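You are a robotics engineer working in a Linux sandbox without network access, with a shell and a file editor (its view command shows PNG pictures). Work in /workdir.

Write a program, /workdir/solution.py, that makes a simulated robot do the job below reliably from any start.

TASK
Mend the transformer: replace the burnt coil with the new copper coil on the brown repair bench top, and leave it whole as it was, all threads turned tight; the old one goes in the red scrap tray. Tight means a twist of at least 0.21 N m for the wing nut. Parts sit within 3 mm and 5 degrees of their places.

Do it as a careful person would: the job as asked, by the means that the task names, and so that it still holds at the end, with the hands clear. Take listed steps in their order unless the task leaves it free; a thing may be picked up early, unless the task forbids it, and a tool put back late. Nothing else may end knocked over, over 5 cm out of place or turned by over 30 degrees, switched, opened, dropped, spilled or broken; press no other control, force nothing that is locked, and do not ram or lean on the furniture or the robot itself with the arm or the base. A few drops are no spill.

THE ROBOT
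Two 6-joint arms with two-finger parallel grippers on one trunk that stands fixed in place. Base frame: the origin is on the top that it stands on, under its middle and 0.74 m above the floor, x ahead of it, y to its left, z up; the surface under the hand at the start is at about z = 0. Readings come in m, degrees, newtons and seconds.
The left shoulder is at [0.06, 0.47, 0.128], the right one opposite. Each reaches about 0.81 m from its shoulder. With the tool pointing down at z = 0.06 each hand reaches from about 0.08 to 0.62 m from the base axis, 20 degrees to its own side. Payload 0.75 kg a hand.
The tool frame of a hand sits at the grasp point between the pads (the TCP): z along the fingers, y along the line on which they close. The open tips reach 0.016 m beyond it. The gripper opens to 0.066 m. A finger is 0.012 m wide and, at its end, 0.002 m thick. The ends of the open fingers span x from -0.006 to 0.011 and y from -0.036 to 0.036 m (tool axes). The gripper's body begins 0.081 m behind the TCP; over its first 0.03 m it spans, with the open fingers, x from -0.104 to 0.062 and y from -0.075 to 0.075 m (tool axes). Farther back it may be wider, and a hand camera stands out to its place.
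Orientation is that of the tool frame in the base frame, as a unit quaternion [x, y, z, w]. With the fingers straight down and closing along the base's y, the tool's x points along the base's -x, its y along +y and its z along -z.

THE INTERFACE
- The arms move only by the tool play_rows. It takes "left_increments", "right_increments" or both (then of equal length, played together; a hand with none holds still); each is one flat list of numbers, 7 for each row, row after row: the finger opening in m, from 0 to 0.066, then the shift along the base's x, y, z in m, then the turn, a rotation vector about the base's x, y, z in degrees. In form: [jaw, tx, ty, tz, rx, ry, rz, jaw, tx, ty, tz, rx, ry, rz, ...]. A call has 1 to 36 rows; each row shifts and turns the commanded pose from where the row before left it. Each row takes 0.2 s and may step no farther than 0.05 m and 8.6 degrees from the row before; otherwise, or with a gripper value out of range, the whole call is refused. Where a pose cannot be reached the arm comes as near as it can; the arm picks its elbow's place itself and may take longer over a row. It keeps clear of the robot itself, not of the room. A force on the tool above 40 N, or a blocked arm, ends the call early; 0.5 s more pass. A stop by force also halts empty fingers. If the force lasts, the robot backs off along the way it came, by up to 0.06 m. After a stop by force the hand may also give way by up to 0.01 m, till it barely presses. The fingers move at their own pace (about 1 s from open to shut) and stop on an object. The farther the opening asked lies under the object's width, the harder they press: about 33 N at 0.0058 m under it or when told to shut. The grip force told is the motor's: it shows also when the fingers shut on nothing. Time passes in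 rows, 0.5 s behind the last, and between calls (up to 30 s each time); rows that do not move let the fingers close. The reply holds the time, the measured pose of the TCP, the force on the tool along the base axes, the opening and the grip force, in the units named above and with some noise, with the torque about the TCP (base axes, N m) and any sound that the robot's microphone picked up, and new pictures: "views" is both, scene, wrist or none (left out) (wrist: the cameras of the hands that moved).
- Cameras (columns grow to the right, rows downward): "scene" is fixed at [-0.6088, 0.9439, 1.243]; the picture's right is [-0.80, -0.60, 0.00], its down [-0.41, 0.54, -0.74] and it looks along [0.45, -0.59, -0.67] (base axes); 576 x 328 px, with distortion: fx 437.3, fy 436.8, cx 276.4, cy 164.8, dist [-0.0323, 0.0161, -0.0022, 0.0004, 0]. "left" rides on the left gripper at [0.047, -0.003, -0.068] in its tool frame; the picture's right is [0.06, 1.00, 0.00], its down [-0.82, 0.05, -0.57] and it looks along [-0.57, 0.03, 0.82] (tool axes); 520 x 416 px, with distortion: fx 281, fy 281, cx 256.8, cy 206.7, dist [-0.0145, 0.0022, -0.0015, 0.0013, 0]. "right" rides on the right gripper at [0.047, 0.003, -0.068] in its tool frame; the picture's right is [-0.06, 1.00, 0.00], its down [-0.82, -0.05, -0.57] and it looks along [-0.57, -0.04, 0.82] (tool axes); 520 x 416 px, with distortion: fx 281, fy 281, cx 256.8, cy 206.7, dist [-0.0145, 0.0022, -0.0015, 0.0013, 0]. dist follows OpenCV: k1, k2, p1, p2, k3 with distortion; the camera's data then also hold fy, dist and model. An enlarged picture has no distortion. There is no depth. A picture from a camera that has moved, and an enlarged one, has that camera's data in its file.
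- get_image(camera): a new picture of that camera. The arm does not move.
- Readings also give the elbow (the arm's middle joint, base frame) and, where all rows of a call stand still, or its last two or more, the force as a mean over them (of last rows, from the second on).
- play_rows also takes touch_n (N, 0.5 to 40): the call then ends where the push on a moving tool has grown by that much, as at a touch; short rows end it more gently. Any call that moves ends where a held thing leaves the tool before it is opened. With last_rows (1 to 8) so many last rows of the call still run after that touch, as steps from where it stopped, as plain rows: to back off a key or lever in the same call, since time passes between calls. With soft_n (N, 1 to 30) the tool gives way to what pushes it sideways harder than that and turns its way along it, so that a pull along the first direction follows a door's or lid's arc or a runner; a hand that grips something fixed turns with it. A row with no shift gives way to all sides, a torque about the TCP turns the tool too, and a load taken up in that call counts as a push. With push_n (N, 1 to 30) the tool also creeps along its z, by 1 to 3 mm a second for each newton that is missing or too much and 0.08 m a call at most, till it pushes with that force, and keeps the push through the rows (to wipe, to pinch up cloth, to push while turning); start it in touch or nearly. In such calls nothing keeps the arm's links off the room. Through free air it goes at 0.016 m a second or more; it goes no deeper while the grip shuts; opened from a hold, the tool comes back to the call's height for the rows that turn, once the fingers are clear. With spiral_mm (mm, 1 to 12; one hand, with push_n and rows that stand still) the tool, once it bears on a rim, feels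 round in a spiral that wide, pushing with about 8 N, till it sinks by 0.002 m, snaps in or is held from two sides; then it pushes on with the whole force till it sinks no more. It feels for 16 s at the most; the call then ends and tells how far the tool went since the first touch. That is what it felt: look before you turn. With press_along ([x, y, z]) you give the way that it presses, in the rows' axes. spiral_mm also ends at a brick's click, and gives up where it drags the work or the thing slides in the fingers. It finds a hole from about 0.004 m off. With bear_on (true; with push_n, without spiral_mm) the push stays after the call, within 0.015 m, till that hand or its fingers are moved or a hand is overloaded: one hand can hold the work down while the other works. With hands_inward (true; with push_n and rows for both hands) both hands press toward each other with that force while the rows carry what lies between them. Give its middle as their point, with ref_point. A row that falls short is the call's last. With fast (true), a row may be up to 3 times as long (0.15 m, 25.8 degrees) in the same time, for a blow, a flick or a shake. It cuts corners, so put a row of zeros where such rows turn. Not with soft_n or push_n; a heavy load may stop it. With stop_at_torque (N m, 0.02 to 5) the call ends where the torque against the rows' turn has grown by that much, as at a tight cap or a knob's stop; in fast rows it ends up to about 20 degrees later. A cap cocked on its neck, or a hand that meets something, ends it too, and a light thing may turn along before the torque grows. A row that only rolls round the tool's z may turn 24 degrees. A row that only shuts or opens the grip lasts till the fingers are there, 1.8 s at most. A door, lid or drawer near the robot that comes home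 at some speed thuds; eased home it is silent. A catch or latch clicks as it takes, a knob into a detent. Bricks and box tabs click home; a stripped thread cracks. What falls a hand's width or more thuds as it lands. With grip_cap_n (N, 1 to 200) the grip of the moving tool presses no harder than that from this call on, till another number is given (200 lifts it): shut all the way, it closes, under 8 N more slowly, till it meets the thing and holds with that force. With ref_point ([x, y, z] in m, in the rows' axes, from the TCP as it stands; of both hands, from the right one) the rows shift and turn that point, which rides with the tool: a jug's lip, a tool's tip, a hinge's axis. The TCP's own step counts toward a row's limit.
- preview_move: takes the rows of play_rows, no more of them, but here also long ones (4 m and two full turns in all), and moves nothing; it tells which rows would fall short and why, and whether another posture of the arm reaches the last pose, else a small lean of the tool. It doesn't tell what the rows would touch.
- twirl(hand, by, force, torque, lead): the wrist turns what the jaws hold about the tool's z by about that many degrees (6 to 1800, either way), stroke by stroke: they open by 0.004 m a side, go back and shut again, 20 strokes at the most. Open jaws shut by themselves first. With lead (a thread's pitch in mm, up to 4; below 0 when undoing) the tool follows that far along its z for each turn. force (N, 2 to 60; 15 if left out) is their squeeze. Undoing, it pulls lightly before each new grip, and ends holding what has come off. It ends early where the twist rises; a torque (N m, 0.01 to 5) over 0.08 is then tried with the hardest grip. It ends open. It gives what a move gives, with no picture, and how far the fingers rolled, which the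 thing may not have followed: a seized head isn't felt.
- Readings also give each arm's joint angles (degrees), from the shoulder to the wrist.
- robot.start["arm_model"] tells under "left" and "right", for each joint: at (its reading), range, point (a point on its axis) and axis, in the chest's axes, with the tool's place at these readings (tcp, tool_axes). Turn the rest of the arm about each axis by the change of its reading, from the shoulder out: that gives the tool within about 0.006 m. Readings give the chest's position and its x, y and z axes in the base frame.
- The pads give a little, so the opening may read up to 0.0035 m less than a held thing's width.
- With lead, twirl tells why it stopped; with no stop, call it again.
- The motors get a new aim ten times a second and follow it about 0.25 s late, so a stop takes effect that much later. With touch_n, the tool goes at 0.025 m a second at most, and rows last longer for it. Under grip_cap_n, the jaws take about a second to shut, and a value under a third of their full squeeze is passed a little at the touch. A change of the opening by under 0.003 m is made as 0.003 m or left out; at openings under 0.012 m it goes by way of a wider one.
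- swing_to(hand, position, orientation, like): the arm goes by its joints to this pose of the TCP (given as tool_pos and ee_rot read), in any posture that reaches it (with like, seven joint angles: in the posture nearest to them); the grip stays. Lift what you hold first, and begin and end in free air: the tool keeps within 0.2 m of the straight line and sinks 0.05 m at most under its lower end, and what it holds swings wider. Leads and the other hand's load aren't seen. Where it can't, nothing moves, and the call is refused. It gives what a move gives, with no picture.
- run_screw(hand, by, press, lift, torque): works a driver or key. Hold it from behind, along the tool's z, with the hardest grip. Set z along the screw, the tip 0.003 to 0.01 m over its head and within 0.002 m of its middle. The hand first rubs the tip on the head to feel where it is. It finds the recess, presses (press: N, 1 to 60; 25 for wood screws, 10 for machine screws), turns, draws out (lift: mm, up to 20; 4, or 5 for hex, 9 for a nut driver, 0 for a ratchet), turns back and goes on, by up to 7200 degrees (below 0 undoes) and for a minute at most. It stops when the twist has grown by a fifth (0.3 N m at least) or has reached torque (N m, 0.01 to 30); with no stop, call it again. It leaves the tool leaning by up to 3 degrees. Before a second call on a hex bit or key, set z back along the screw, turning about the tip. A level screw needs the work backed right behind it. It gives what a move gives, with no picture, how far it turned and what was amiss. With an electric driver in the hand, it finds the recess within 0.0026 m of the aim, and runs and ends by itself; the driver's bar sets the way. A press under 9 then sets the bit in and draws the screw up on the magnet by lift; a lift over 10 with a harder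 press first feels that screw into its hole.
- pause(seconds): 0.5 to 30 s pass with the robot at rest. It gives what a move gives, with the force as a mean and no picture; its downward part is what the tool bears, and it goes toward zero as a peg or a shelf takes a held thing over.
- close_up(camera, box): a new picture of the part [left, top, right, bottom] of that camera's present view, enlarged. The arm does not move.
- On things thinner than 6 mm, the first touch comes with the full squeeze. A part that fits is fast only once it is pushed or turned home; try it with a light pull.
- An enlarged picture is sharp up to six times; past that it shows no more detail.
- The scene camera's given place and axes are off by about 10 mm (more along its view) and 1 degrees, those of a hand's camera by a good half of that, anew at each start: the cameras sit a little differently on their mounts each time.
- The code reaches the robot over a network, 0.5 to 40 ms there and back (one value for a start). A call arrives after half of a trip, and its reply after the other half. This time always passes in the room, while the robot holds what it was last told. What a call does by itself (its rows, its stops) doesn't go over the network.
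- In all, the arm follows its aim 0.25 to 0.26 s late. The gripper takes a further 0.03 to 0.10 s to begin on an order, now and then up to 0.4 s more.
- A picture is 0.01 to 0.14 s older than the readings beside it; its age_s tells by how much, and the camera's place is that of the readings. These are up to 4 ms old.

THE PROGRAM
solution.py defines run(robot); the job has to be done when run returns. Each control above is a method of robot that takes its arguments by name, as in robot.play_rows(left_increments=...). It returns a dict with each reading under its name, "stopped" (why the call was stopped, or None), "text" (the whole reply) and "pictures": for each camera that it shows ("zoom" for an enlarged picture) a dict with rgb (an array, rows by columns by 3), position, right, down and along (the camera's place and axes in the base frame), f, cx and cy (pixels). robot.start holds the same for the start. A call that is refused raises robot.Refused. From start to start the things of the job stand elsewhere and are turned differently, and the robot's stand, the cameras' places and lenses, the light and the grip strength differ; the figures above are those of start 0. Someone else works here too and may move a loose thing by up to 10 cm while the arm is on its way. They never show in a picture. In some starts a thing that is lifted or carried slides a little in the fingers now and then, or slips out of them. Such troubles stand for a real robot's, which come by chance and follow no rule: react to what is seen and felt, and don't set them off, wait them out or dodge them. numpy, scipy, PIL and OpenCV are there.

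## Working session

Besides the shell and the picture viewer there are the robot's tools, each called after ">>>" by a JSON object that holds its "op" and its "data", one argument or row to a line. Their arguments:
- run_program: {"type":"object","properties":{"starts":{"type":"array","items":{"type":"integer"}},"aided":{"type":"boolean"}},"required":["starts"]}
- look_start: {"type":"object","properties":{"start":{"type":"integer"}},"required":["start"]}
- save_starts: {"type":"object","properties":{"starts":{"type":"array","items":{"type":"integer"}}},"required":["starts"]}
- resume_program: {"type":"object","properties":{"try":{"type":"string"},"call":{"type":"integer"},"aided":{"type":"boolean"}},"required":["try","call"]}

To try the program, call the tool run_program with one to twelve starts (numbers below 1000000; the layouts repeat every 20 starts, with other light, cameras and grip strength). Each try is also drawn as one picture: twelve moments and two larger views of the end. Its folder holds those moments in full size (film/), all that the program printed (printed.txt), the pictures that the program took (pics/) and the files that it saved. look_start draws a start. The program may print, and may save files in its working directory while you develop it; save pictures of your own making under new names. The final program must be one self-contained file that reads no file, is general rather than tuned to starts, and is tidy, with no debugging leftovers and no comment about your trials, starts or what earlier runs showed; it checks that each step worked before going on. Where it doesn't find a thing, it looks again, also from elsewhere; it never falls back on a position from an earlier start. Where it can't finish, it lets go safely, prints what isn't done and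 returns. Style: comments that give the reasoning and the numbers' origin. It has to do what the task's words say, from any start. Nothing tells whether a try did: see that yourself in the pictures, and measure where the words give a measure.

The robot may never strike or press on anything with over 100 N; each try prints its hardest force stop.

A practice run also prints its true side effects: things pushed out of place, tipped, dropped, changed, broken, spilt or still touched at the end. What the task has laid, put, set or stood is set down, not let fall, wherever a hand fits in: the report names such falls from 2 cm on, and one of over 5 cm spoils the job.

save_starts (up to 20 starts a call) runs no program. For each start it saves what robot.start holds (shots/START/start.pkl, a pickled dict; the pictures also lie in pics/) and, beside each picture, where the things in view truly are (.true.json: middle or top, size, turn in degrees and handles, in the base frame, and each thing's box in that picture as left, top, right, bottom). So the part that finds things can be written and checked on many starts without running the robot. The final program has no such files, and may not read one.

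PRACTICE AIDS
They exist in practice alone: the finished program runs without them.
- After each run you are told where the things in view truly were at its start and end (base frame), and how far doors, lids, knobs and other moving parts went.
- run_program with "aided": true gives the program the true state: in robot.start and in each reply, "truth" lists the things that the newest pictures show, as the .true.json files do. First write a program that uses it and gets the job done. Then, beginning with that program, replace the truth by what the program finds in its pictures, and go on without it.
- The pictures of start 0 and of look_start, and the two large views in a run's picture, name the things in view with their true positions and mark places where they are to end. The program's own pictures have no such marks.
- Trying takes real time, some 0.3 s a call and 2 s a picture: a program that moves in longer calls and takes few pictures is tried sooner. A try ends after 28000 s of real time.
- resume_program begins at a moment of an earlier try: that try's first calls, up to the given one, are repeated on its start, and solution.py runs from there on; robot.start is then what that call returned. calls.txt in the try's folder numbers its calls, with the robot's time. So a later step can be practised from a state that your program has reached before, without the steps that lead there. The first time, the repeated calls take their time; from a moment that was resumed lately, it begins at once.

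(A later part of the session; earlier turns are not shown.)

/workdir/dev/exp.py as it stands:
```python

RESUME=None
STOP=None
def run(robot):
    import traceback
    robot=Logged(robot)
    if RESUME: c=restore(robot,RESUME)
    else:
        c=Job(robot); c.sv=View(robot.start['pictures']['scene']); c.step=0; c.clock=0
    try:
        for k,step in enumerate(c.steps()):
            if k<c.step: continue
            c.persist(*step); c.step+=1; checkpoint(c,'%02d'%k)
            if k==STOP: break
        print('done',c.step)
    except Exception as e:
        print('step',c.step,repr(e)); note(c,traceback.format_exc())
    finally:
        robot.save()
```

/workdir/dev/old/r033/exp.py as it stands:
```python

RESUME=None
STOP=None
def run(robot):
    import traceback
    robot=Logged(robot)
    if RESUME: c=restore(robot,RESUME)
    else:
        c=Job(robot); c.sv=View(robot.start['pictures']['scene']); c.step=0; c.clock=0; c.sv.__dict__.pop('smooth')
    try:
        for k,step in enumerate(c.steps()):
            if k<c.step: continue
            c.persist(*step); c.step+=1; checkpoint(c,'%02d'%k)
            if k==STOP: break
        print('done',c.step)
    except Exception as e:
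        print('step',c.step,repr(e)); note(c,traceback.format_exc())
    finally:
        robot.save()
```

```bash
cd /workdir; ls; ls dev; wc -l dev/p*.py dev/exp.py dev/devhead.py; cat mk.sh; cat dev/p1_motion.py
```

```text
dev
mk.sh
mont.py
pics
runs
shots
solution.py
start0
__pycache__
a1.py
a2.py
a3.py
b1.py
b2.py
b3.py
b4.py
b5.py
b6.py
b7.py
b8.py
build.py
c1.py
c2.py
c3.py
c4.py
devhead.py
ed.py
exp.py
exp_job.py
exp_job2.py
kin0.py
kin1.py
kin2.py
kin3.py
logwrap.py
model0.py
old
p1_motion.py
p2_vision.py
p3_parts.py
p3z_bench.py
p4_cell.py
p5_job.py
prof.py
s1.py
sv.py
t1.pkl
t1.py
t10.py
t2.py
t3.py
t4.py
t5.py
t6.py
t7.py
t8.py
t9.py
util.py
  265 dev/p1_motion.py
  361 dev/p2_vision.py
   91 dev/p3_parts.py
   40 dev/p3z_bench.py
  280 dev/p4_cell.py
  772 dev/p5_job.py
    8 dev/prof.py
   19 dev/exp.py
   41 dev/devhead.py
 1877 total
cd /workdir
cat dev/p1_motion.py dev/p2_vision.py dev/p3_parts.py dev/p3z_bench.py dev/p4_cell.py dev/p5_job.py dev/devhead.py dev/exp.py > dev/build.py
cp dev/build.py solution.py
from functools import cached_property, lru_cache

import cv2
import numpy as np
from scipy import ndimage
from scipy.spatial import ConvexHull
from scipy.spatial.transform import Rotation as Rot

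MM = 0.001
DEG = np.pi / 180
OPEN = 0.066
UP = np.array([0.0, 0.0, 1.0])
ROW_UNITS = np.array([1, 1, 1, DEG, DEG, DEG])


class Failed(Exception):
    """A step could not be made to work."""


# ---------------------------------------------------------------- poses

def rot(v):
    return cv2.Rodrigues(np.asarray(v, float).reshape(3))[0]


def rotvec(R):
    return Rot.from_matrix(R[:3, :3]).as_rotvec()


def pose(p=(0, 0, 0), R=None):
    T = np.eye(4)
    T[:3, 3] = p
    if R is not None:
        T[:3, :3] = R[:3, :3]
    return T


def inv(T):
    return pose(-T[:3, :3].T @ T[:3, 3], T[:3, :3].T)


def apply(T, P):
    return np.asarray(P, float) @ T[:3, :3].T + T[:3, 3]


def rz(a):
    return rot([0, 0, a])


def yaw_of(T):
    return np.arctan2(T[1, 0], T[0, 0])


def wrap(a, period=2 * np.pi):
    return (a + period / 2) % period - period / 2


def shifted(T, d):
    return pose(T[:3, 3] + d, T)


def level(T, z=0.0):
    """The pose T set upright at the height z."""
    return pose([*T[:2, 3], z], rz(yaw_of(T)))


def gap(A, B):
    """Shift and turn, along the base axes, that lead from pose A to pose B."""
    return np.r_[B[:3, 3] - A[:3, 3], rotvec(B[:3, :3] @ A[:3, :3].T)]


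def moved(T, d):
    return pose(T[:3, 3] + d[:3], rot(d[3:]) @ T[:3, :3])


def down(p, heading):
    """Tool pointing down at p; its camera looks along the given heading."""
    return pose(p, rz(heading) @ np.diag([-1.0, 1.0, -1.0]))


# ---------------------------------------------------------------- arms

class Arm:
    JOINTS = [0, 1, 3, 4, 5, 6]
    EDGES = np.array([[-0.15, -0.4, -0.8, -0.2, -0.25, -0.22], [0.15, 0.15, 0.1, 0.2, 0.25, 0.22]]) * DEG
    STIFFNESS = np.array([80.0, 80.0, 80.0, 11.0, 11.0, 11.0])

    def __init__(self, cell, side):
        self.cell, self.side = cell, side
        start = cell.robot.start
        model = start['arm_model'][side]
        chest = np.array(start['chest position'])
        self.q_at = np.radians(model['at'])[self.JOINTS]
        self.limits = np.radians(model['range'])[self.JOINTS]
        self.points = np.array(model['point'])[self.JOINTS] + chest
        axes = np.array(model['axis'])[self.JOINTS]
        self.axes = axes / np.linalg.norm(axes, axis=1)[:, None]
        self.tool_at = pose(np.array(model['tcp']) + chest,
                            Rot.from_matrix(np.array(model['tool_axes']).T).as_matrix())
        self.shoulder = self.points[1]
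        self.jaw, self.weight, self.lately = OPEN, 0.0, np.zeros(3)
        self.read(start)
        self.command, self.learned = self.T, np.zeros((2, 6))

    def chain(self, q):
        """Tool pose and Jacobian at the joint angles q."""
        T = np.eye(4)
        points, axes = np.empty((6, 3)), np.empty((6, 3))
        for j in range(6):
            points[j], axes[j] = apply(T, self.points[j]), T[:3, :3] @ self.axes[j]
            R = rot(self.axes[j] * (q[j] - self.q_at[j]))
            T = T @ pose(self.points[j] - R @ self.points[j], R)
        T = T @ self.tool_at
        return T, np.vstack([np.cross(axes, T[:3, 3] - points).T, axes.T])

    def fk(self, q):
        return self.chain(q)[0]

    def ik(self, T, q):
        q = q.copy()
        for _ in range(40):
            now, J = self.chain(q)
            e = gap(now, T)
            if np.abs(e).max() < 1e-6:
                break
            step = np.linalg.solve(J.T @ J + 1e-5 * np.eye(6), J.T @ e)
            q += step * min(1.0, 0.3 / np.abs(step).max())
        return q

    def read(self, reply):
        s = self.side
        q = np.radians(reply[s + '_joint angles'])[self.JOINTS]
        told = pose(reply[s + '_tool_pos'], Rot.from_quat(reply[s + '_ee_rot']).as_matrix())
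        T, J = self.chain(q)
        w = np.r_[[1 / (0.1 * MM)] * 3, [1 / (0.12 * DEG)] * 3]
        A = np.vstack([J * w[:, None], np.eye(6) / (0.1 * DEG)])
        self.q = q + np.linalg.lstsq(A, np.r_[gap(T, told) * w, np.zeros(6)], rcond=None)[0]
        self.T = self.fk(self.q)
        self.force = np.array(reply.get(s + '_mean force', reply[s + '_wrist_force']))
        self.torque = np.array(reply[s + '_torque'])
        self.width = reply[s + '_grip_width']
        self.squeeze = reply[s + '_gripper_force']

    def rows(self, rows, **options):
        """Play rows of (opening, shift, turn in radians) and keep track of the commanded pose."""
        flat, wanted, command = [], self.command, self.command
        for row in rows:
            # Steps count in tenths of a millimetre; what is rounded off one is made up in the next.
            wanted = moved(wanted, row[1:])
            step = (gap(command, wanted) / ROW_UNITS).round(4)
            command = moved(command, step * ROW_UNITS)
            flat += [float(row[0]), *step.tolist()]
        reply = self.cell.call('play_rows', **{self.side + '_increments': flat}, **options)
        self.jaw, self.command = rows[-1][0], command
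        if reply['stopped']:
            self.sync()
        return reply['stopped']

    def sync(self):
        """Rows only shift the commanded pose. A swing to where the arm is sets it outright."""
        T = self.led(self.q, 0)
        try:
            self.cell.call('swing_to', hand=self.side, position=T[:3, 3].tolist(),
                           orientation=Rot.from_matrix(T[:3, :3]).as_quat().tolist(),
                           like=np.insert(np.degrees(self.q), 2, 0).tolist())
        except self.cell.robot.Refused:
            T = self.T
        self.command = T

    def polar(self, T):
        """Azimuth and distance from the shoulder, and the wrist's twist away from that azimuth."""
        dx, dy = T[:2, 3] - self.shoulder[:2]
        azimuth = np.arctan2(dy, dx)
        return azimuth, np.hypot(dx, dy), wrap(np.arctan2(-T[0, 1], T[1, 1]) - azimuth)

    def stretch(self, T):
        """Distance from the shoulder to the wrist."""
        return np.linalg.norm(apply(T @ inv(self.tool_at), self.points[4]) - self.shoulder)

    def led(self, q, way):
        """The pose to command so that the joints go to q (way: -1 or 1) or stay there (way: 0)."""
        T, J = self.chain(q)
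        low, high = self.EDGES + self.learned
        low[1] -= 3.9 * DEG * self.polar(T)[1]
        return self.fk(q + (low + high) / 2 + way * (high - low) / 2 + self.weight * J[2] / self.STIFFNESS)

    def aim(self, poses, **options):
        """Command these poses in turn, within the limits for a row (0.05 m, 8.6 degrees)."""
        rows = []
        for a, b in zip([self.command] + poses, poses):
            d = gap(a, b)
            n = 1 + int(max(np.linalg.norm(d[:3]) / 0.049, np.linalg.norm(d[3:]) / (8.5 * DEG)))
            rows += [np.r_[self.jaw, d / n]] * n
        for k in range(0, len(rows), 36):
            stopped = self.rows(rows[k:k + 36], **options)
            if stopped:
                return stopped
        return None

    def roll_rows(self, angle, step, jaw):
        """Rows that turn the last joint alone; a positive angle is counter-clockwise from above."""
        n = 1 + int(abs(angle) / step)
        return [np.r_[jaw, 0, 0, 0, -self.command[:3, 2] * angle / n]] * n

    def track(self, path, **options):
        """Lead the joints through path, one band ahead of them, and leave the aim where they end."""
        poses, way, last = [], np.zeros(6), self.q
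        for q in path:
            way = np.clip(way + (q - last) / (0.15 * DEG), -1, 1)
            poses.append(self.led(q, way))
            last = q
        return self.aim(poses + [poses[-1], poses[-1], self.led(last, 0)], **options)

    def go(self, *stations, step=0.025, **options):
        """Straight lines through the given readings."""
        path, T = [self.q], self.T
        for station in stations:
            d = gap(T, station)
            n = int(max(1, np.ceil(np.linalg.norm(d[:3]) / step), np.ceil(np.linalg.norm(d[3:]) / (6 * DEG))))
            for k in range(1, n + 1):
                path.append(self.ik(moved(T, d * k / n), path[-1]))
            T = station
        stopped = self.track(path[1:], **options)
        # What slips out is missed half a second late: two or three rows back.
        here = np.argmin(np.abs(np.array(path) - self.q).max(1))
        self.lately = self.fk(path[max(here - 2, 0)])[:3, 3] - self.T[:3, 3] if stopped else np.zeros(3)
        return stopped

    def dip(self, depth, rows=1, **options):
        """Down (or up) by the shoulder alone. Returns how far the tool went."""
        start = self.T[2, 3]
        turn = np.eye(6)[1] * -depth / self.chain(self.q)[1][2, 1]
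        self.track([self.q + turn * (k + 1) / rows for k in range(rows)], **options)
        return start - self.T[2, 3]

    def relax(self):
        return self.aim([self.led(self.q, 0)])

    def settle(self, T, tol=0.3 * MM, tol_z=1.5 * MM, tilt=1 * DEG, yaw=1 * DEG, tries=16, point=(0, 0, 0)):
        w = 1 / np.r_[tol, tol, tol_z, tilt, tilt, yaw]
        goal = T @ pose(point)
        for k in range(tries):
            now, J = self.chain(self.q)
            e = gap(now @ pose(point), goal) * w
            if np.hypot(*e[:2]) < 1 and np.abs(e[2:]).max() < 1:
                return k
            J[:3] += np.cross(J[3:].T, now[:3, :3] @ point).T
            A = J * w[:, None]
            best = None
            for mask in range(1, 64):
                use = [j for j in range(6) if mask >> j & 1]
                dq = np.zeros(6)
                dq[use] = np.linalg.lstsq(A[:, use], e, rcond=None)[0]
                risk = (0.08 * DEG + 0.15 * np.abs(dq[use])) * np.linalg.norm(A[:, use], axis=0)
                cost = np.sum((e - A @ dq) ** 2) + 0.3 * np.sum(risk ** 2)
                if best is None or cost < best[0]:
                    best = cost, dq
            dq = np.clip(best[1], -2 * DEG, 2 * DEG)
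            way, before = np.sign(dq), self.q
            self.aim([self.led(before + dq, way)] * 3 + [self.led(before + dq, 0)])
            got = self.q - before
            lesson = 0.4 * (dq - got) + 0.03 * DEG * way * (got * way < 0.25 * np.abs(dq))
            most = np.array([0.6, 1.5, 1.2, 0.6, 1.0, 0.6]) * DEG
            self.learned = np.clip(0.97 * self.learned + lesson * [way <= 0, way >= 0], -most, most)
        return -1
```

```bash
cd /workdir; cat dev/p2_vision.py
```

```text
# ---------------------------------------------------------------- shapes

class Shape:
    """A rigid thing as convex solids (they hide what lies behind) and points on its edges."""

    def __init__(self):
        self.solids = []
        self.edges = np.zeros((0, 14))

    def line(self, a, b, n1, n2, smooth=False, spacing=0.5 * MM):
        a, b = np.asarray(a, float), np.asarray(b, float)
        length = np.linalg.norm(b - a)
        n = max(1, int(round(length / spacing)))
        at = a + np.outer((np.arange(n) + 0.5) / n, b - a)
        rest = np.r_[(b - a) / length, n1, n2, smooth, length / n]
        self.edges = np.vstack([self.edges, np.hstack([at, np.tile(rest, (n, 1))])])
        return self

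    def prism(self, outline, z0, z1, T=np.eye(4), smooth=False, edges='tbs', taper=1.0):
        """A convex outline (counter-clockwise, mm) drawn out from z0 to z1 (mm)."""
        low = np.c_[outline, np.full(len(outline), z0)] * MM
        high = np.c_[np.asarray(outline) * taper, np.full(len(outline), z1)] * MM
        sides = np.cross(np.roll(low, -1, 0) - low, high - low)
        sides /= np.linalg.norm(sides, axis=1)[:, None]
        up = np.array([0.0, 0.0, 1.0])
        part = Shape()
        for k in range(len(low)):
            nxt = (k + 1) % len(low)
            if 't' in edges:
                part.line(high[k], high[nxt], up, sides[k])
            if 'b' in edges:
                part.line(low[k], low[nxt], -up, sides[k])
            if 's' in edges:
                part.line(low[k], high[k], sides[k - 1], sides[k], smooth)
        normals = np.vstack([sides, up, -up])
        part.solids.append(np.c_[normals, np.sum(normals * np.vstack([low, high[0], low[0]]), 1)])
        return self.add(part, T)

    def box(self, x, y, z, **options):
        return self.prism([(x[0], y[0]), (x[1], y[0]), (x[1], y[1]), (x[0], y[1])], *z, **options)

    def round(self, radius, z0, z1, **options):
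        a = np.arange(24) * np.pi / 12
        return self.prism(radius * np.c_[np.cos(a), np.sin(a)], z0, z1, smooth=True, **options)

    def hull(self, points):
        planes = np.unique(ConvexHull(points).equations.round(7), axis=0)
        self.solids.append(planes * [1, 1, 1, -1])
        return self

    def add(self, other, T=np.eye(4), edges=True):
        R = T[:3, :3]
        for planes in other.solids:
            normals = planes[:, :3] @ R.T
            self.solids.append(np.c_[normals, planes[:, 3] + normals @ T[:3, 3]])
        if edges:
            e = other.edges
            self.edges = np.vstack([self.edges, np.hstack(
                [apply(T, e[:, :3]), e[:, 3:6] @ R.T, e[:, 6:9] @ R.T, e[:, 9:12] @ R.T, e[:, 12:]])])
        return self

    def hides(self, eye, P, grow=-0.15 * MM):
        """Which of the points P lie behind one of the solids, seen from eye."""
        hidden = np.zeros(len(P), bool)
        for planes in self.solids:
            outside = planes[:, :3] @ eye - planes[:, 3] - grow
            rate = (P - eye) @ planes[:, :3].T
            t = -outside / np.where(np.abs(rate) < 1e-12, 1e-12, rate)
            enter = np.where(rate < 0, t, 0).max(1)
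            leave = np.where(rate >= 0, t, 1).min(1)
            hidden |= np.maximum(enter, 0) < np.minimum(leave, 1)
        return hidden


# ---------------------------------------------------------------- pictures

def recent(method):
    """A property that is kept for the last few views only: such images take some megabytes each."""
    return property(lru_cache(5)(method))


class View:
    """A picture without distortion, and the pose T of its camera."""

    def __init__(self, picture):
        self.f, self.c = picture['f'], np.array([picture['cx'], picture['cy']])
        rgb = np.ascontiguousarray(picture['rgb'], np.uint8)
        if picture.get('dist') is not None:
            K = np.array([[self.f, 0, self.c[0]], [0, picture.get('fy', self.f), self.c[1]], [0, 0, 1]])
            square = np.array([[self.f, 0, self.c[0]], [0, self.f, self.c[1]], [0, 0, 1]])
            maps = cv2.initUndistortRectifyMap(K, np.array(picture['dist'], float), None, square,
                                               rgb.shape[1::-1], cv2.CV_32FC1)
            rgb = cv2.remap(rgb, *maps, cv2.INTER_CUBIC, borderMode=cv2.BORDER_REPLICATE)
        self.rgb = rgb
        self.size = np.array(rgb.shape[1::-1])
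        axes = np.array([picture['right'], picture['down'], picture['along']], float).T
        self.T = pose(picture['position'], Rot.from_matrix(axes).as_matrix())
        self.cover = Shape()
        self.brown = 0.21, 0.1

    def project(self, P):
        C = (np.asarray(P, float) - self.T[:3, 3]) @ self.T[:3, :3]
        return self.f * C[..., :2] / np.maximum(C[..., 2:], 1e-3) + self.c

    def inside(self, uv, margin=3):
        return np.all((uv > margin) & (uv < self.size - 1 - margin), -1)

    def on_level(self, uv, z):
        """Where the rays through these pixels meet the level z."""
        uv = np.asarray(uv, float)
        rays = np.concatenate([(uv - self.c) / self.f, np.ones(uv.shape[:-1] + (1,))], -1) @ self.T[:3, :3].T
        return self.T[:3, 3] + rays * ((z - self.T[2, 3]) / np.minimum(rays[..., 2:], -1e-3))

    def sample(self, image, P):
        """The values of an image of this view's size at the points P; zero outside it."""
        uv = self.project(P)
        inside = self.inside(uv, 0) & ((P - self.T[:3, 3]) @ self.T[:3, 2] > 0.02)
        pixel = np.where(inside[..., None], np.round(uv), 0).astype(int)
        return (image[pixel[..., 1], pixel[..., 0]].T * inside.T).T

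    @recent
    def vivid(self):
        """The picture for finding edges. Olive steel on brown wood differs in hue alone, so hue counts double."""
        smooth = cv2.GaussianBlur(self.rgb.astype(np.float32), (0, 0), 0.7)
        return np.maximum(2 * smooth - smooth.mean(2, keepdims=True), 0)

    @recent
    def colour(self):
        """Log ratios of red to green and of green to blue, which shade hardly alters, and log brightness."""
        r, g, b = np.log(cv2.GaussianBlur(self.rgb.astype(np.float32), (0, 0), 1.4) + 2).transpose(2, 0, 1)
        return np.dstack([r - g, g - b, g])

    @cached_property
    def regions(self):
        """Masks of the pixels that the hand leaves free, and of those that look at the robot's stand."""
        coarse = self.size // 4
        P = self.on_level(np.stack(np.meshgrid(*[4 * np.arange(n) + 1.5 for n in coarse]), -1).reshape(-1, 2), 0.0)
        free = ~self.cover.hides(self.T[:3, 3], P, grow=2 * MM)
        stand = free & (np.abs(P[:, 0] - 0.1) < 0.27) & (np.abs(P[:, 1]) < 0.5)
        return [cv2.resize(np.uint8(mask.reshape(coarse[::-1])), tuple(self.size), interpolation=cv2.INTER_NEAREST) > 0
                for mask in (free, stand)]

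    @cached_property
    def wood(self):
        """The colour of the bench in this picture."""
        redness, doubt = self.brown
        samples = self.colour[self.regions[1] & (np.abs(self.colour[..., 0] - redness) < doubt)]
        return np.median(samples, 0) if len(samples) > 2000 else np.array([redness, 0.27, 4.9])

    @cached_property
    def bare(self):
        """The pixels that show bare bench."""
        free, stand = self.regions
        off = self.colour - self.wood
        like = (np.abs(off[..., 0]) < 0.05) & (np.abs(off[..., 1]) < 0.12) & (np.abs(off[..., 2] + 0.1) < 0.5)
        labels = ndimage.label(ndimage.binary_opening(free & (cv2.medianBlur(np.uint8(like), 5) > 0), iterations=2))[0]
        return (labels > 0) & (np.bincount(labels[stand], minlength=labels.max() + 1)[labels] > 1000)

    def tint(self, P):
        """How the colour at the points P differs from the bench's."""
        return np.median(self.sample(self.colour - self.wood, P), 0)

    def cluttered(self, P):
        """Which of the points P show something else than the bench or the hand, and which show the bench."""
        return self.sample(self.regions[0] & ~self.bare, P), self.sample(self.bare, P)

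    def edge_cost(self, P, D, cut):
        """How far (0 to 1, at cut pixels) edge points P that run along D lie from the picture's edges."""
        uv, normal = self.normals(P, D)
        bins = np.round(np.arctan2(normal[..., 1], normal[..., 0]) * 12 / np.pi).astype(int) % 12
        pixel = np.clip(np.round(uv), 0, self.size - 1).astype(int)
        d = np.minimum(self.distance_maps[bins, pixel[..., 1], pixel[..., 0]] / (4 * cut), 1)
        return np.where(self.inside(uv, 0), d, 0.8)

    @recent
    def distance_maps(self):
        """For each of 12 directions, the distance (quarter pixels) to the nearest edge that runs that way."""
        image = np.log(cv2.GaussianBlur(self.vivid, (0, 0), 0.7) + 25)
        gx, gy = cv2.Sobel(image, -1, 1, 0) / 8, cv2.Sobel(image, -1, 0, 1) / 8
        pick = np.argmax(gx ** 2 + gy ** 2, 2)[..., None]
        gx, gy = (np.take_along_axis(g, pick, 2)[..., 0] for g in (gx, gy))
        edge = cv2.Canny((gx * 4000).astype(np.int16), (gy * 4000).astype(np.int16),
                         0.012 * 4000, 0.03 * 4000, L2gradient=True) > 0
        angle = np.arctan2(gy, gx)
        others = (np.uint8(~edge | (np.abs(wrap(angle - k * np.pi / 12, np.pi)) > 14 * DEG)) for k in range(12))
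        return np.array([np.uint8(np.minimum(4 * cv2.distanceTransform(other, cv2.DIST_L2, 3) + 0.5, 255)) for other in others])

    def outline(self, shape, T, most=500, whole=False):
        """Points on the edges of the shape at T that this view shows, evenly spread."""
        e = shape.edges
        eye = apply(inv(T), self.T[:3, 3])
        ray = eye - e[:, :3]
        ray /= np.linalg.norm(ray, axis=1)[:, None]
        face1, face2 = np.sum(ray * e[:, 6:9], 1) > 0, np.sum(ray * e[:, 9:12], 1) > 0
        e = e[np.where(e[:, 12] > 0, face1 != face2, face1 | face2)]
        P = apply(T, e[:, :3])
        uv = self.project(P)
        keep = (whole | self.inside(uv)) & ((P - self.T[:3, 3]) @ self.T[:3, 2] > 0.02)
        pixels = np.linalg.norm(self.project(P + e[:, 3:6] @ T[:3, :3].T * e[:, 13:]) - uv, axis=1) * keep
        step = max(2.5, pixels.sum() / (2 * most))
        e = e[np.diff(np.floor(np.r_[0, np.cumsum(pixels)] / step)) > 0]
        e = e[~shape.hides(eye, e[:, :3])]
        if not whole:
            e = e[~self.cover.hides(self.T[:3, 3], apply(T, e[:, :3]), grow=0.3 * MM)]
        return e[:, :3], e[:, 3:6]

    def normals(self, P, D):
        uv = self.project(P)
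        along = self.project(P + 0.1 * MM * D) - uv
        along /= np.linalg.norm(along, axis=-1, keepdims=True) + 1e-12
        return uv, np.stack([-along[..., 1], along[..., 0]], -1)

    def steps_across(self, uv, normal, reach):
        """The strongest colour steps across each edge point: offsets (pixels) and merits (0 to 1)."""
        s = np.arange(-reach - 2, reach + 3, dtype=np.float32)
        along = np.c_[normal[:, 1], -normal[:, 0]]
        profile = 0
        for t in (-1.5, 0, 1.5):
            at = ((uv + t * along)[:, None] + s[None, :, None] * normal[:, None]).astype(np.float32)
            profile = profile + cv2.remap(self.vivid, at[..., 0], at[..., 1], cv2.INTER_LINEAR,
                                          borderMode=cv2.BORDER_REPLICATE) / 3
        slope = np.linalg.norm(profile[:, 2:] - profile[:, :-2], axis=2) / 2
        left, mid, right = slope[:, :-2], slope[:, 1:-1], slope[:, 2:]
        contrast = mid / (profile[:, 2:-2].mean(2) + 40)
        merit = np.where((mid > left) & (mid >= right), contrast ** 2 / (contrast ** 2 + 0.05 ** 2), 0)
        offset = s[2:-2] + 0.5 * (left - right) / np.minimum(left - 2 * mid + right, -1e-6)
        top = np.argsort(-merit, 1)[:, :4]
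        merit = np.take_along_axis(merit, top, 1)
        return np.where(merit > 0, np.take_along_axis(offset, top, 1), 0), merit


class Fit:
    """The pose of a shape that best lays its edges on those of some views.

    The pose is the guess, shifted and turned about the pivot; spread gives the doubt about
    these six numbers (base axes), as standard deviations or as a covariance.
    """

    def __init__(self, shape, views, guess, spread, pivot=None):
        self.shape, self.views, self.guess = shape, views, guess
        self.pivot = guess[:3, 3] if pivot is None else np.asarray(pivot, float)
        spread = np.asarray(spread, float)
        self.prior = np.diag(spread ** 2) if spread.ndim == 1 else spread
        self.weight = np.linalg.inv(self.prior)
        self.x = np.zeros(6)
        self.cov, self.match, self.count = self.prior, 0.0, 0

    def at(self, x):
        R = rot(x[3:])
        return pose(self.pivot + x[:3] - R @ self.pivot, R) @ self.guess

    @property
    def T(self):
        return self.at(self.x)

    def search(self, number=1500, keep=3):
        """A swarm of poses, drawn from the doubt and bred toward the picture's edges."""
        rng = np.random.default_rng(0)
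        root = np.linalg.cholesky(self.prior)
        sets = []
        for view in self.views:
            P, D = view.outline(self.shape, self.guess, most=220 // len(self.views))
            if len(P) > 5:
                P, D = apply(self.guess, P), D @ self.guess[:3, :3].T
                sets.append((view, P - self.pivot, D))
        if not sets:
            return self

        def cost(X, cut):
            R = Rot.from_rotvec(X[:, 3:]).as_matrix().transpose(0, 2, 1)
            total = [view.edge_cost(P @ R + (self.pivot + X[:, None, :3]), D @ R, cut) for view, P, D in sets]
            return np.hstack(total).mean(1) + 0.002 * np.sum(X @ self.weight * X, 1)

        X = np.vstack([np.zeros(6), rng.normal(size=(number, 6)) @ root.T])
        view, P, D = sets[0]
        blur = np.median(np.linalg.norm(view.project(P.mean(0) @ Rot.from_rotvec(X[:, 3:]).as_matrix().transpose(0, 2, 1)
                                                     + self.pivot + X[:, :3]) - view.project(P.mean(0) + self.pivot), axis=1))
        cut = max(0.35 * blur, 5.0)
        for _ in range(7):
            best = X[np.argsort(cost(X, cut))[:30]]
            mix = best[rng.integers(30, size=(3, number // 3))]
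            X = np.vstack([best, mix[0] + 0.5 * (mix[1] - mix[2]) * rng.uniform(0.2, 1.2, (number // 3, 1))
                           + 0.04 * rng.normal(size=(number // 3, 6)) @ root.T])
            cut = max(0.7 * cut, 3.0)
        results = []
        for x in X[np.argsort(cost(X, 3.0))[:keep * 8:8]]:
            self.x = x
            self.refine()
            results.append((self.match - 0.002 * self.x @ self.weight @ self.x, len(results),
                            self.x, self.cov, self.match, self.count))
        self.x, self.cov, self.match, self.count = max(results)[2:]
        return self

    def refine(self, widths=(3.0, 1.5, 0.9)):
        """Gauss-Newton on the edge offsets; each point leans to the steps near it."""
        for width in widths:
            rows, offsets, merits = [], [], []
            T = self.T
            for view in self.views:
                P, D = view.outline(self.shape, T)
                if len(P) == 0:
                    continue
                P = apply(T, P)
                uv, normal = view.normals(P, D @ T[:3, :3].T)
                offset, merit = view.steps_across(uv, normal, int(3 * width + 1))
                depth = (P - view.T[:3, 3]) @ view.T[:3, 2]
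                g = np.c_[normal * view.f, -np.sum(normal * (uv - view.c), 1)] / depth[:, None] @ view.T[:3, :3].T
                rows.append(np.c_[g, np.cross(P - self.pivot - self.x[:3], g)])
                offsets.append(offset)
                merits.append(merit)
            if not rows:
                self.match, self.count = 0.0, 0
                return self
            A, offset, merit = np.vstack(rows), np.vstack(offsets), np.vstack(merits)
            # Neighbouring points err alike, so all together count as some 60 at the most.
            worth = min(0.3, 60 / len(A)) / max(0.6, 0.6 * width) ** 2
            dx = np.zeros(6)
            for _ in range(8):
                like = merit * np.exp(-0.5 * ((offset - (A @ dx)[:, None]) / width) ** 2)
                share = like / (like.sum(1, keepdims=True) + 0.15)
                H = worth * (A.T * share.sum(1)) @ A + self.weight
                dx = np.linalg.solve(H, worth * A.T @ np.sum(share * offset, 1) - self.weight @ self.x)
            self.x = np.r_[self.x[:3] + dx[:3], rotvec(rot(dx[3:]) @ rot(self.x[3:]))]
            self.cov, self.count = np.linalg.inv(H), len(A)
            self.match = float(np.mean(np.max(
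                merit * np.exp(-0.5 * ((offset - (A @ dx)[:, None]) / 1.2) ** 2), 1)))
        return self


def hunt(shape, view, rest=np.eye(4), keep=4, around=None):
    """The likeliest poses of a shape that lies as rest has it, turned any way, in a circle (middle, radius)."""
    corners = apply(rest, shape.edges[:, :3])
    middle, reach = (corners.min(0) + corners.max(0)) / 2, np.ptp(corners[:, :2], axis=0).max() / 2
    # Steps of 4 pixels or 2 mm, along the bench and at the shape's ends as it turns.
    pixel = (view.T[2, 3] - middle[2]) / view.f
    step = max(4 * pixel, 2 * MM)
    # Farther out than the camera is high, things look too small and too slanted.
    centre, radius = around or (view.on_level(view.size * [0.5, 0.4], 0.0), 0.75 * view.T[2, 3])
    line = np.arange(-radius, radius, step)
    spots = np.stack(np.meshgrid(line, line, 0.0), -1).reshape(-1, 3)
    spots = spots[np.hypot(*spots.T[:2]) < radius] + [*centre[:2], 0]
    spots = spots[view.cluttered(spots + [0, 0, middle[2]])[0]]
    # Within one patch the camera sees much the same edges of it.
    patch = np.unique(np.round(spots / (20 * step)), axis=0, return_inverse=True)[1].ravel()
    found = []
    for yaw in np.linspace(0, np.pi, 2 + int(np.pi * reach / step / 1.5), endpoint=False):
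        turned = pose(R=rz(yaw)) @ pose([-middle[0], -middle[1], 0]) @ rest
        for k in np.unique(patch):
            here = spots[patch == k]
            P, D = view.outline(shape, shifted(turned, here.mean(0)), most=50, whole=True)
            if len(P) > 12:
                cost = view.edge_cost(apply(turned, P) + here[:, None], D @ turned[:3, :3].T, 1.25 * step / pixel).mean(1)
                found.append((cost.min(), shifted(turned, here[cost.argmin()])))
    best, inner = [], apply(inv(rest), middle)
    for _, T in sorted(found, key=lambda pair: pair[0]):
        if len(best) < keep and all(np.linalg.norm(apply(T, inner) - apply(S, inner)) > reach / 2
                                    or abs(wrap(yaw_of(T @ inv(S)), np.pi)) > 25 * DEG for S in best):
            best.append(T)
    return best
```

```bash
cd /workdir; cat dev/p3_parts.py dev/p3z_bench.py
```

```text
# ---------------------------------------------------------------- the parts (mm)

def at(x, y=0.0, z=0.0, turn=0.0):
    return pose(np.array([x, y, z]) * MM, rz(turn))


CORNERS = (1, 1), (-1, 1), (-1, -1), (1, -1)
STUD_X, STUD_TOP, SLEEVE_TOP = 86, 114, 92
COIL_Z, LEG_TOP, BAR_Z, CHANNEL_Z, NUT_Z, THREAD_TOP = 26, 80, 80, 88, 99, 105


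def rounded(x, y, radius):
    """The outline of a rectangle with these half sides and round corners."""
    return [(a * (x - radius) + radius * np.cos(t), b * (y - radius) + radius * np.sin(t))
            for k, (a, b) in enumerate(CORNERS) for t in (k + np.arange(5) / 4) * np.pi / 2]


def coil_shape():
    s = Shape().box((-23, 23), (-26, 26), (0, 2.5)).box((-23, 23), (-26, 26), (49.5, 52))
    s.prism(rounded(21.8, 24.8, 7.5), 2.5, 49.5, smooth=True, edges='s')
    bore = [np.array([a * 11.5, b * 14.5, 52]) * MM for a, b in CORNERS]
    for k, (a, b) in enumerate(CORNERS):
        s.line(bore[k - 1], bore[k], (0, 0, 1), (0, 0, 1))
        s.box((-2.5, 2.5), (-0.5, 0.5), (52, 59), T=at(13 * a, 23 * b), edges='ts')
    return s


def nut_shape():
    s = Shape().round(6.58, 0, 7.1)
    wing = [(5, 1.2), (11, 3.5), (16.3, 8.5), (16.4, 14), (14, 17), (10, 16), (5.5, 7.5)]
    for turn in (-np.pi / 2, np.pi / 2):
        s.prism(np.array(wing) * 1.012, -1.5, 1.5, T=pose(R=rz(turn) @ rot([np.pi / 2, 0, 0])))
    return s


def channel_shape():
    s = Shape().box((-100, 100), (-17.5, 17.5), (8, 11), edges='ts')
    for y in ((15, 17.5), (-17.5, -15)):
        s.box((-100, 100), y, (0, 8), edges='bs')
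    return s


def stud_shape():
    s = Shape().round(5, 4.5, SLEEVE_TOP).round(3, SLEEVE_TOP, STUD_TOP - 1.5, edges='s')
    return s.round(3, STUD_TOP - 1.5, STUD_TOP, taper=2 / 3, edges='ts')


def leg_shape():
    return Shape().box((-11, 11), (-14, 14), (COIL_Z, LEG_TOP), edges='ts')


def core_shape():
    s = Shape().box((-100, 100), (-42, 42), (0, 4.5)).box((-77, 77), (-14.5, 14.5), (4.5, COIL_Z), edges='')
    for y in ((14.5, 24.5), (-24.5, -14.5)):
        s.box((-80, 80), y, (4.5, COIL_Z))
    for end in (-1, 1):
        s.add(STUD, at(end * STUD_X))
    return s


def finger_shape(width):
    s = Shape()
    near, far, outer = (8.82, -0.1, 16), (-1.14, -0.16, 16), (8.82, 1.46, 16)
    for side in (-1, 1):
        def place(points):
            return (np.array(points, float) * MM + [0, width / 2, 0]) * [1, side, 1]
        for a, b in ((near, far), (outer, (14.32, 14.01, -12)), (far, (-19.97, 5.15, -35))):
            s.line(*place([a, b]), (1, 0, 0), (0, 0, -1))
        s.hull(place([near, far, outer, (-1.14, 1.46, 16)]
                     + [(x, y, -45) for x in (-23.7, 20.8) for y in (6.2, 28.8)]))
        s.hull(place([(x, y, z) for x in (-20, 22) for y in (8, 70) for z in (-50, -24)]))
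    return s


def hand_points(width):
    """Points on the outside of a hand, in its tool frame: fingers, rail, camera, bracket and wrist."""
    half = width / 2 / MM
    points = [(4, half + 1, 16), (4, half + 8, 2), (4, half + 14, -12), (18, half + 22, -30), (-18, half + 22, -30),
              (32, 75, -50), (-32, 75, -50), (32, 40, -50), (-32, 40, -50), (0, 75, -50), (32, 75, -130), (-32, 75, -130),
              (62, 18, -58), (62, 18, -100), (-70, 24, -81), (-104, 24, -81), (-104, 24, -130), (35, 35, -200), (-35, 35, -200)]
    return np.array([(x, side * y, z) for x, y, z in points for side in (-1, 1)]) * MM


COIL, NUT, CHANNEL, STUD, LEG = coil_shape(), nut_shape(), channel_shape(), stud_shape(), leg_shape()
STUD_END = Shape().round(2, -0.1, 0, edges='t')
BAR = Shape().box((-80, 80), (-14, 14), (0, 16))
CORE = core_shape()
TRAY = Shape().prism(rounded(75, 60, 9), 0, 30, smooth=True).prism(rounded(72, 57, 6), 4, 30, edges='t')
FLANGE = np.array([(x, y, 52) for x in (-18, -6, 0, 6, 18) for y in (-22, 0, 22) if (abs(x) > 12) == (y == 0)]) * MM


# ---------------------------------------------------------------- room on the bench

class Bench:
    """What stands on the bench: columns of 1 cm cubes that no picture has shown to be empty."""

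    STEP, CORNER = 0.01, np.array([-0.35, -0.55, 0.0])
    cubes = CORNER + STEP * np.stack(np.indices((90, 110, 28)), -1)

    def __init__(self):
        self.votes = np.zeros(self.cubes.shape[:3], np.int16)
        self.room = None

    def carve(self, view):
        """A cube is empty if the bench shows through it; 3 pixels allow for the camera's error."""
        self.votes += view.sample(cv2.erode(np.uint8(view.bare), np.ones((7, 7))), self.cubes)
        self.room = None

    def forget(self, T, size):
        """Take a thing off the map whose shape and place are known better."""
        near = np.all(np.abs(apply(inv(T), self.cubes[:, :, 0])[..., :2]) < size[:2] / 2 + 0.02, -1)
        self.votes[near], self.room = 9, None

    def block(self, P, height):
        for i, j, _ in np.round((P - self.CORNER) / self.STEP).astype(int):
            self.votes[i:i + 1, j:j + 1, :int(height / self.STEP)] = 0
        self.room = None

    def clearance(self, P):
        if self.room is None:
            solid = np.cumprod(self.votes == 0, 2) > 0
            # Shaded floor can pass for bench in one picture, so it takes two to vouch for a place.
            solid[..., 0] |= self.votes[..., 0] < 2
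            solid = np.pad(solid, ((0, 0), (0, 0), (0, 25)))
            # The robot's mast leans back from the origin over bench that looks bare.
            x, y, _ = self.cubes[:, :, 0].transpose(2, 0, 1)
            solid[(np.abs(x + 0.07) < 0.075) & (np.abs(y) < 0.025)] = True
            self.room = (ndimage.distance_transform_edt(~solid) - 0.5 * ndimage.distance_transform_edt(solid)) * self.STEP
        return ndimage.map_coordinates(self.room, ((P - self.CORNER) / self.STEP).T, order=1, mode='nearest').T
```

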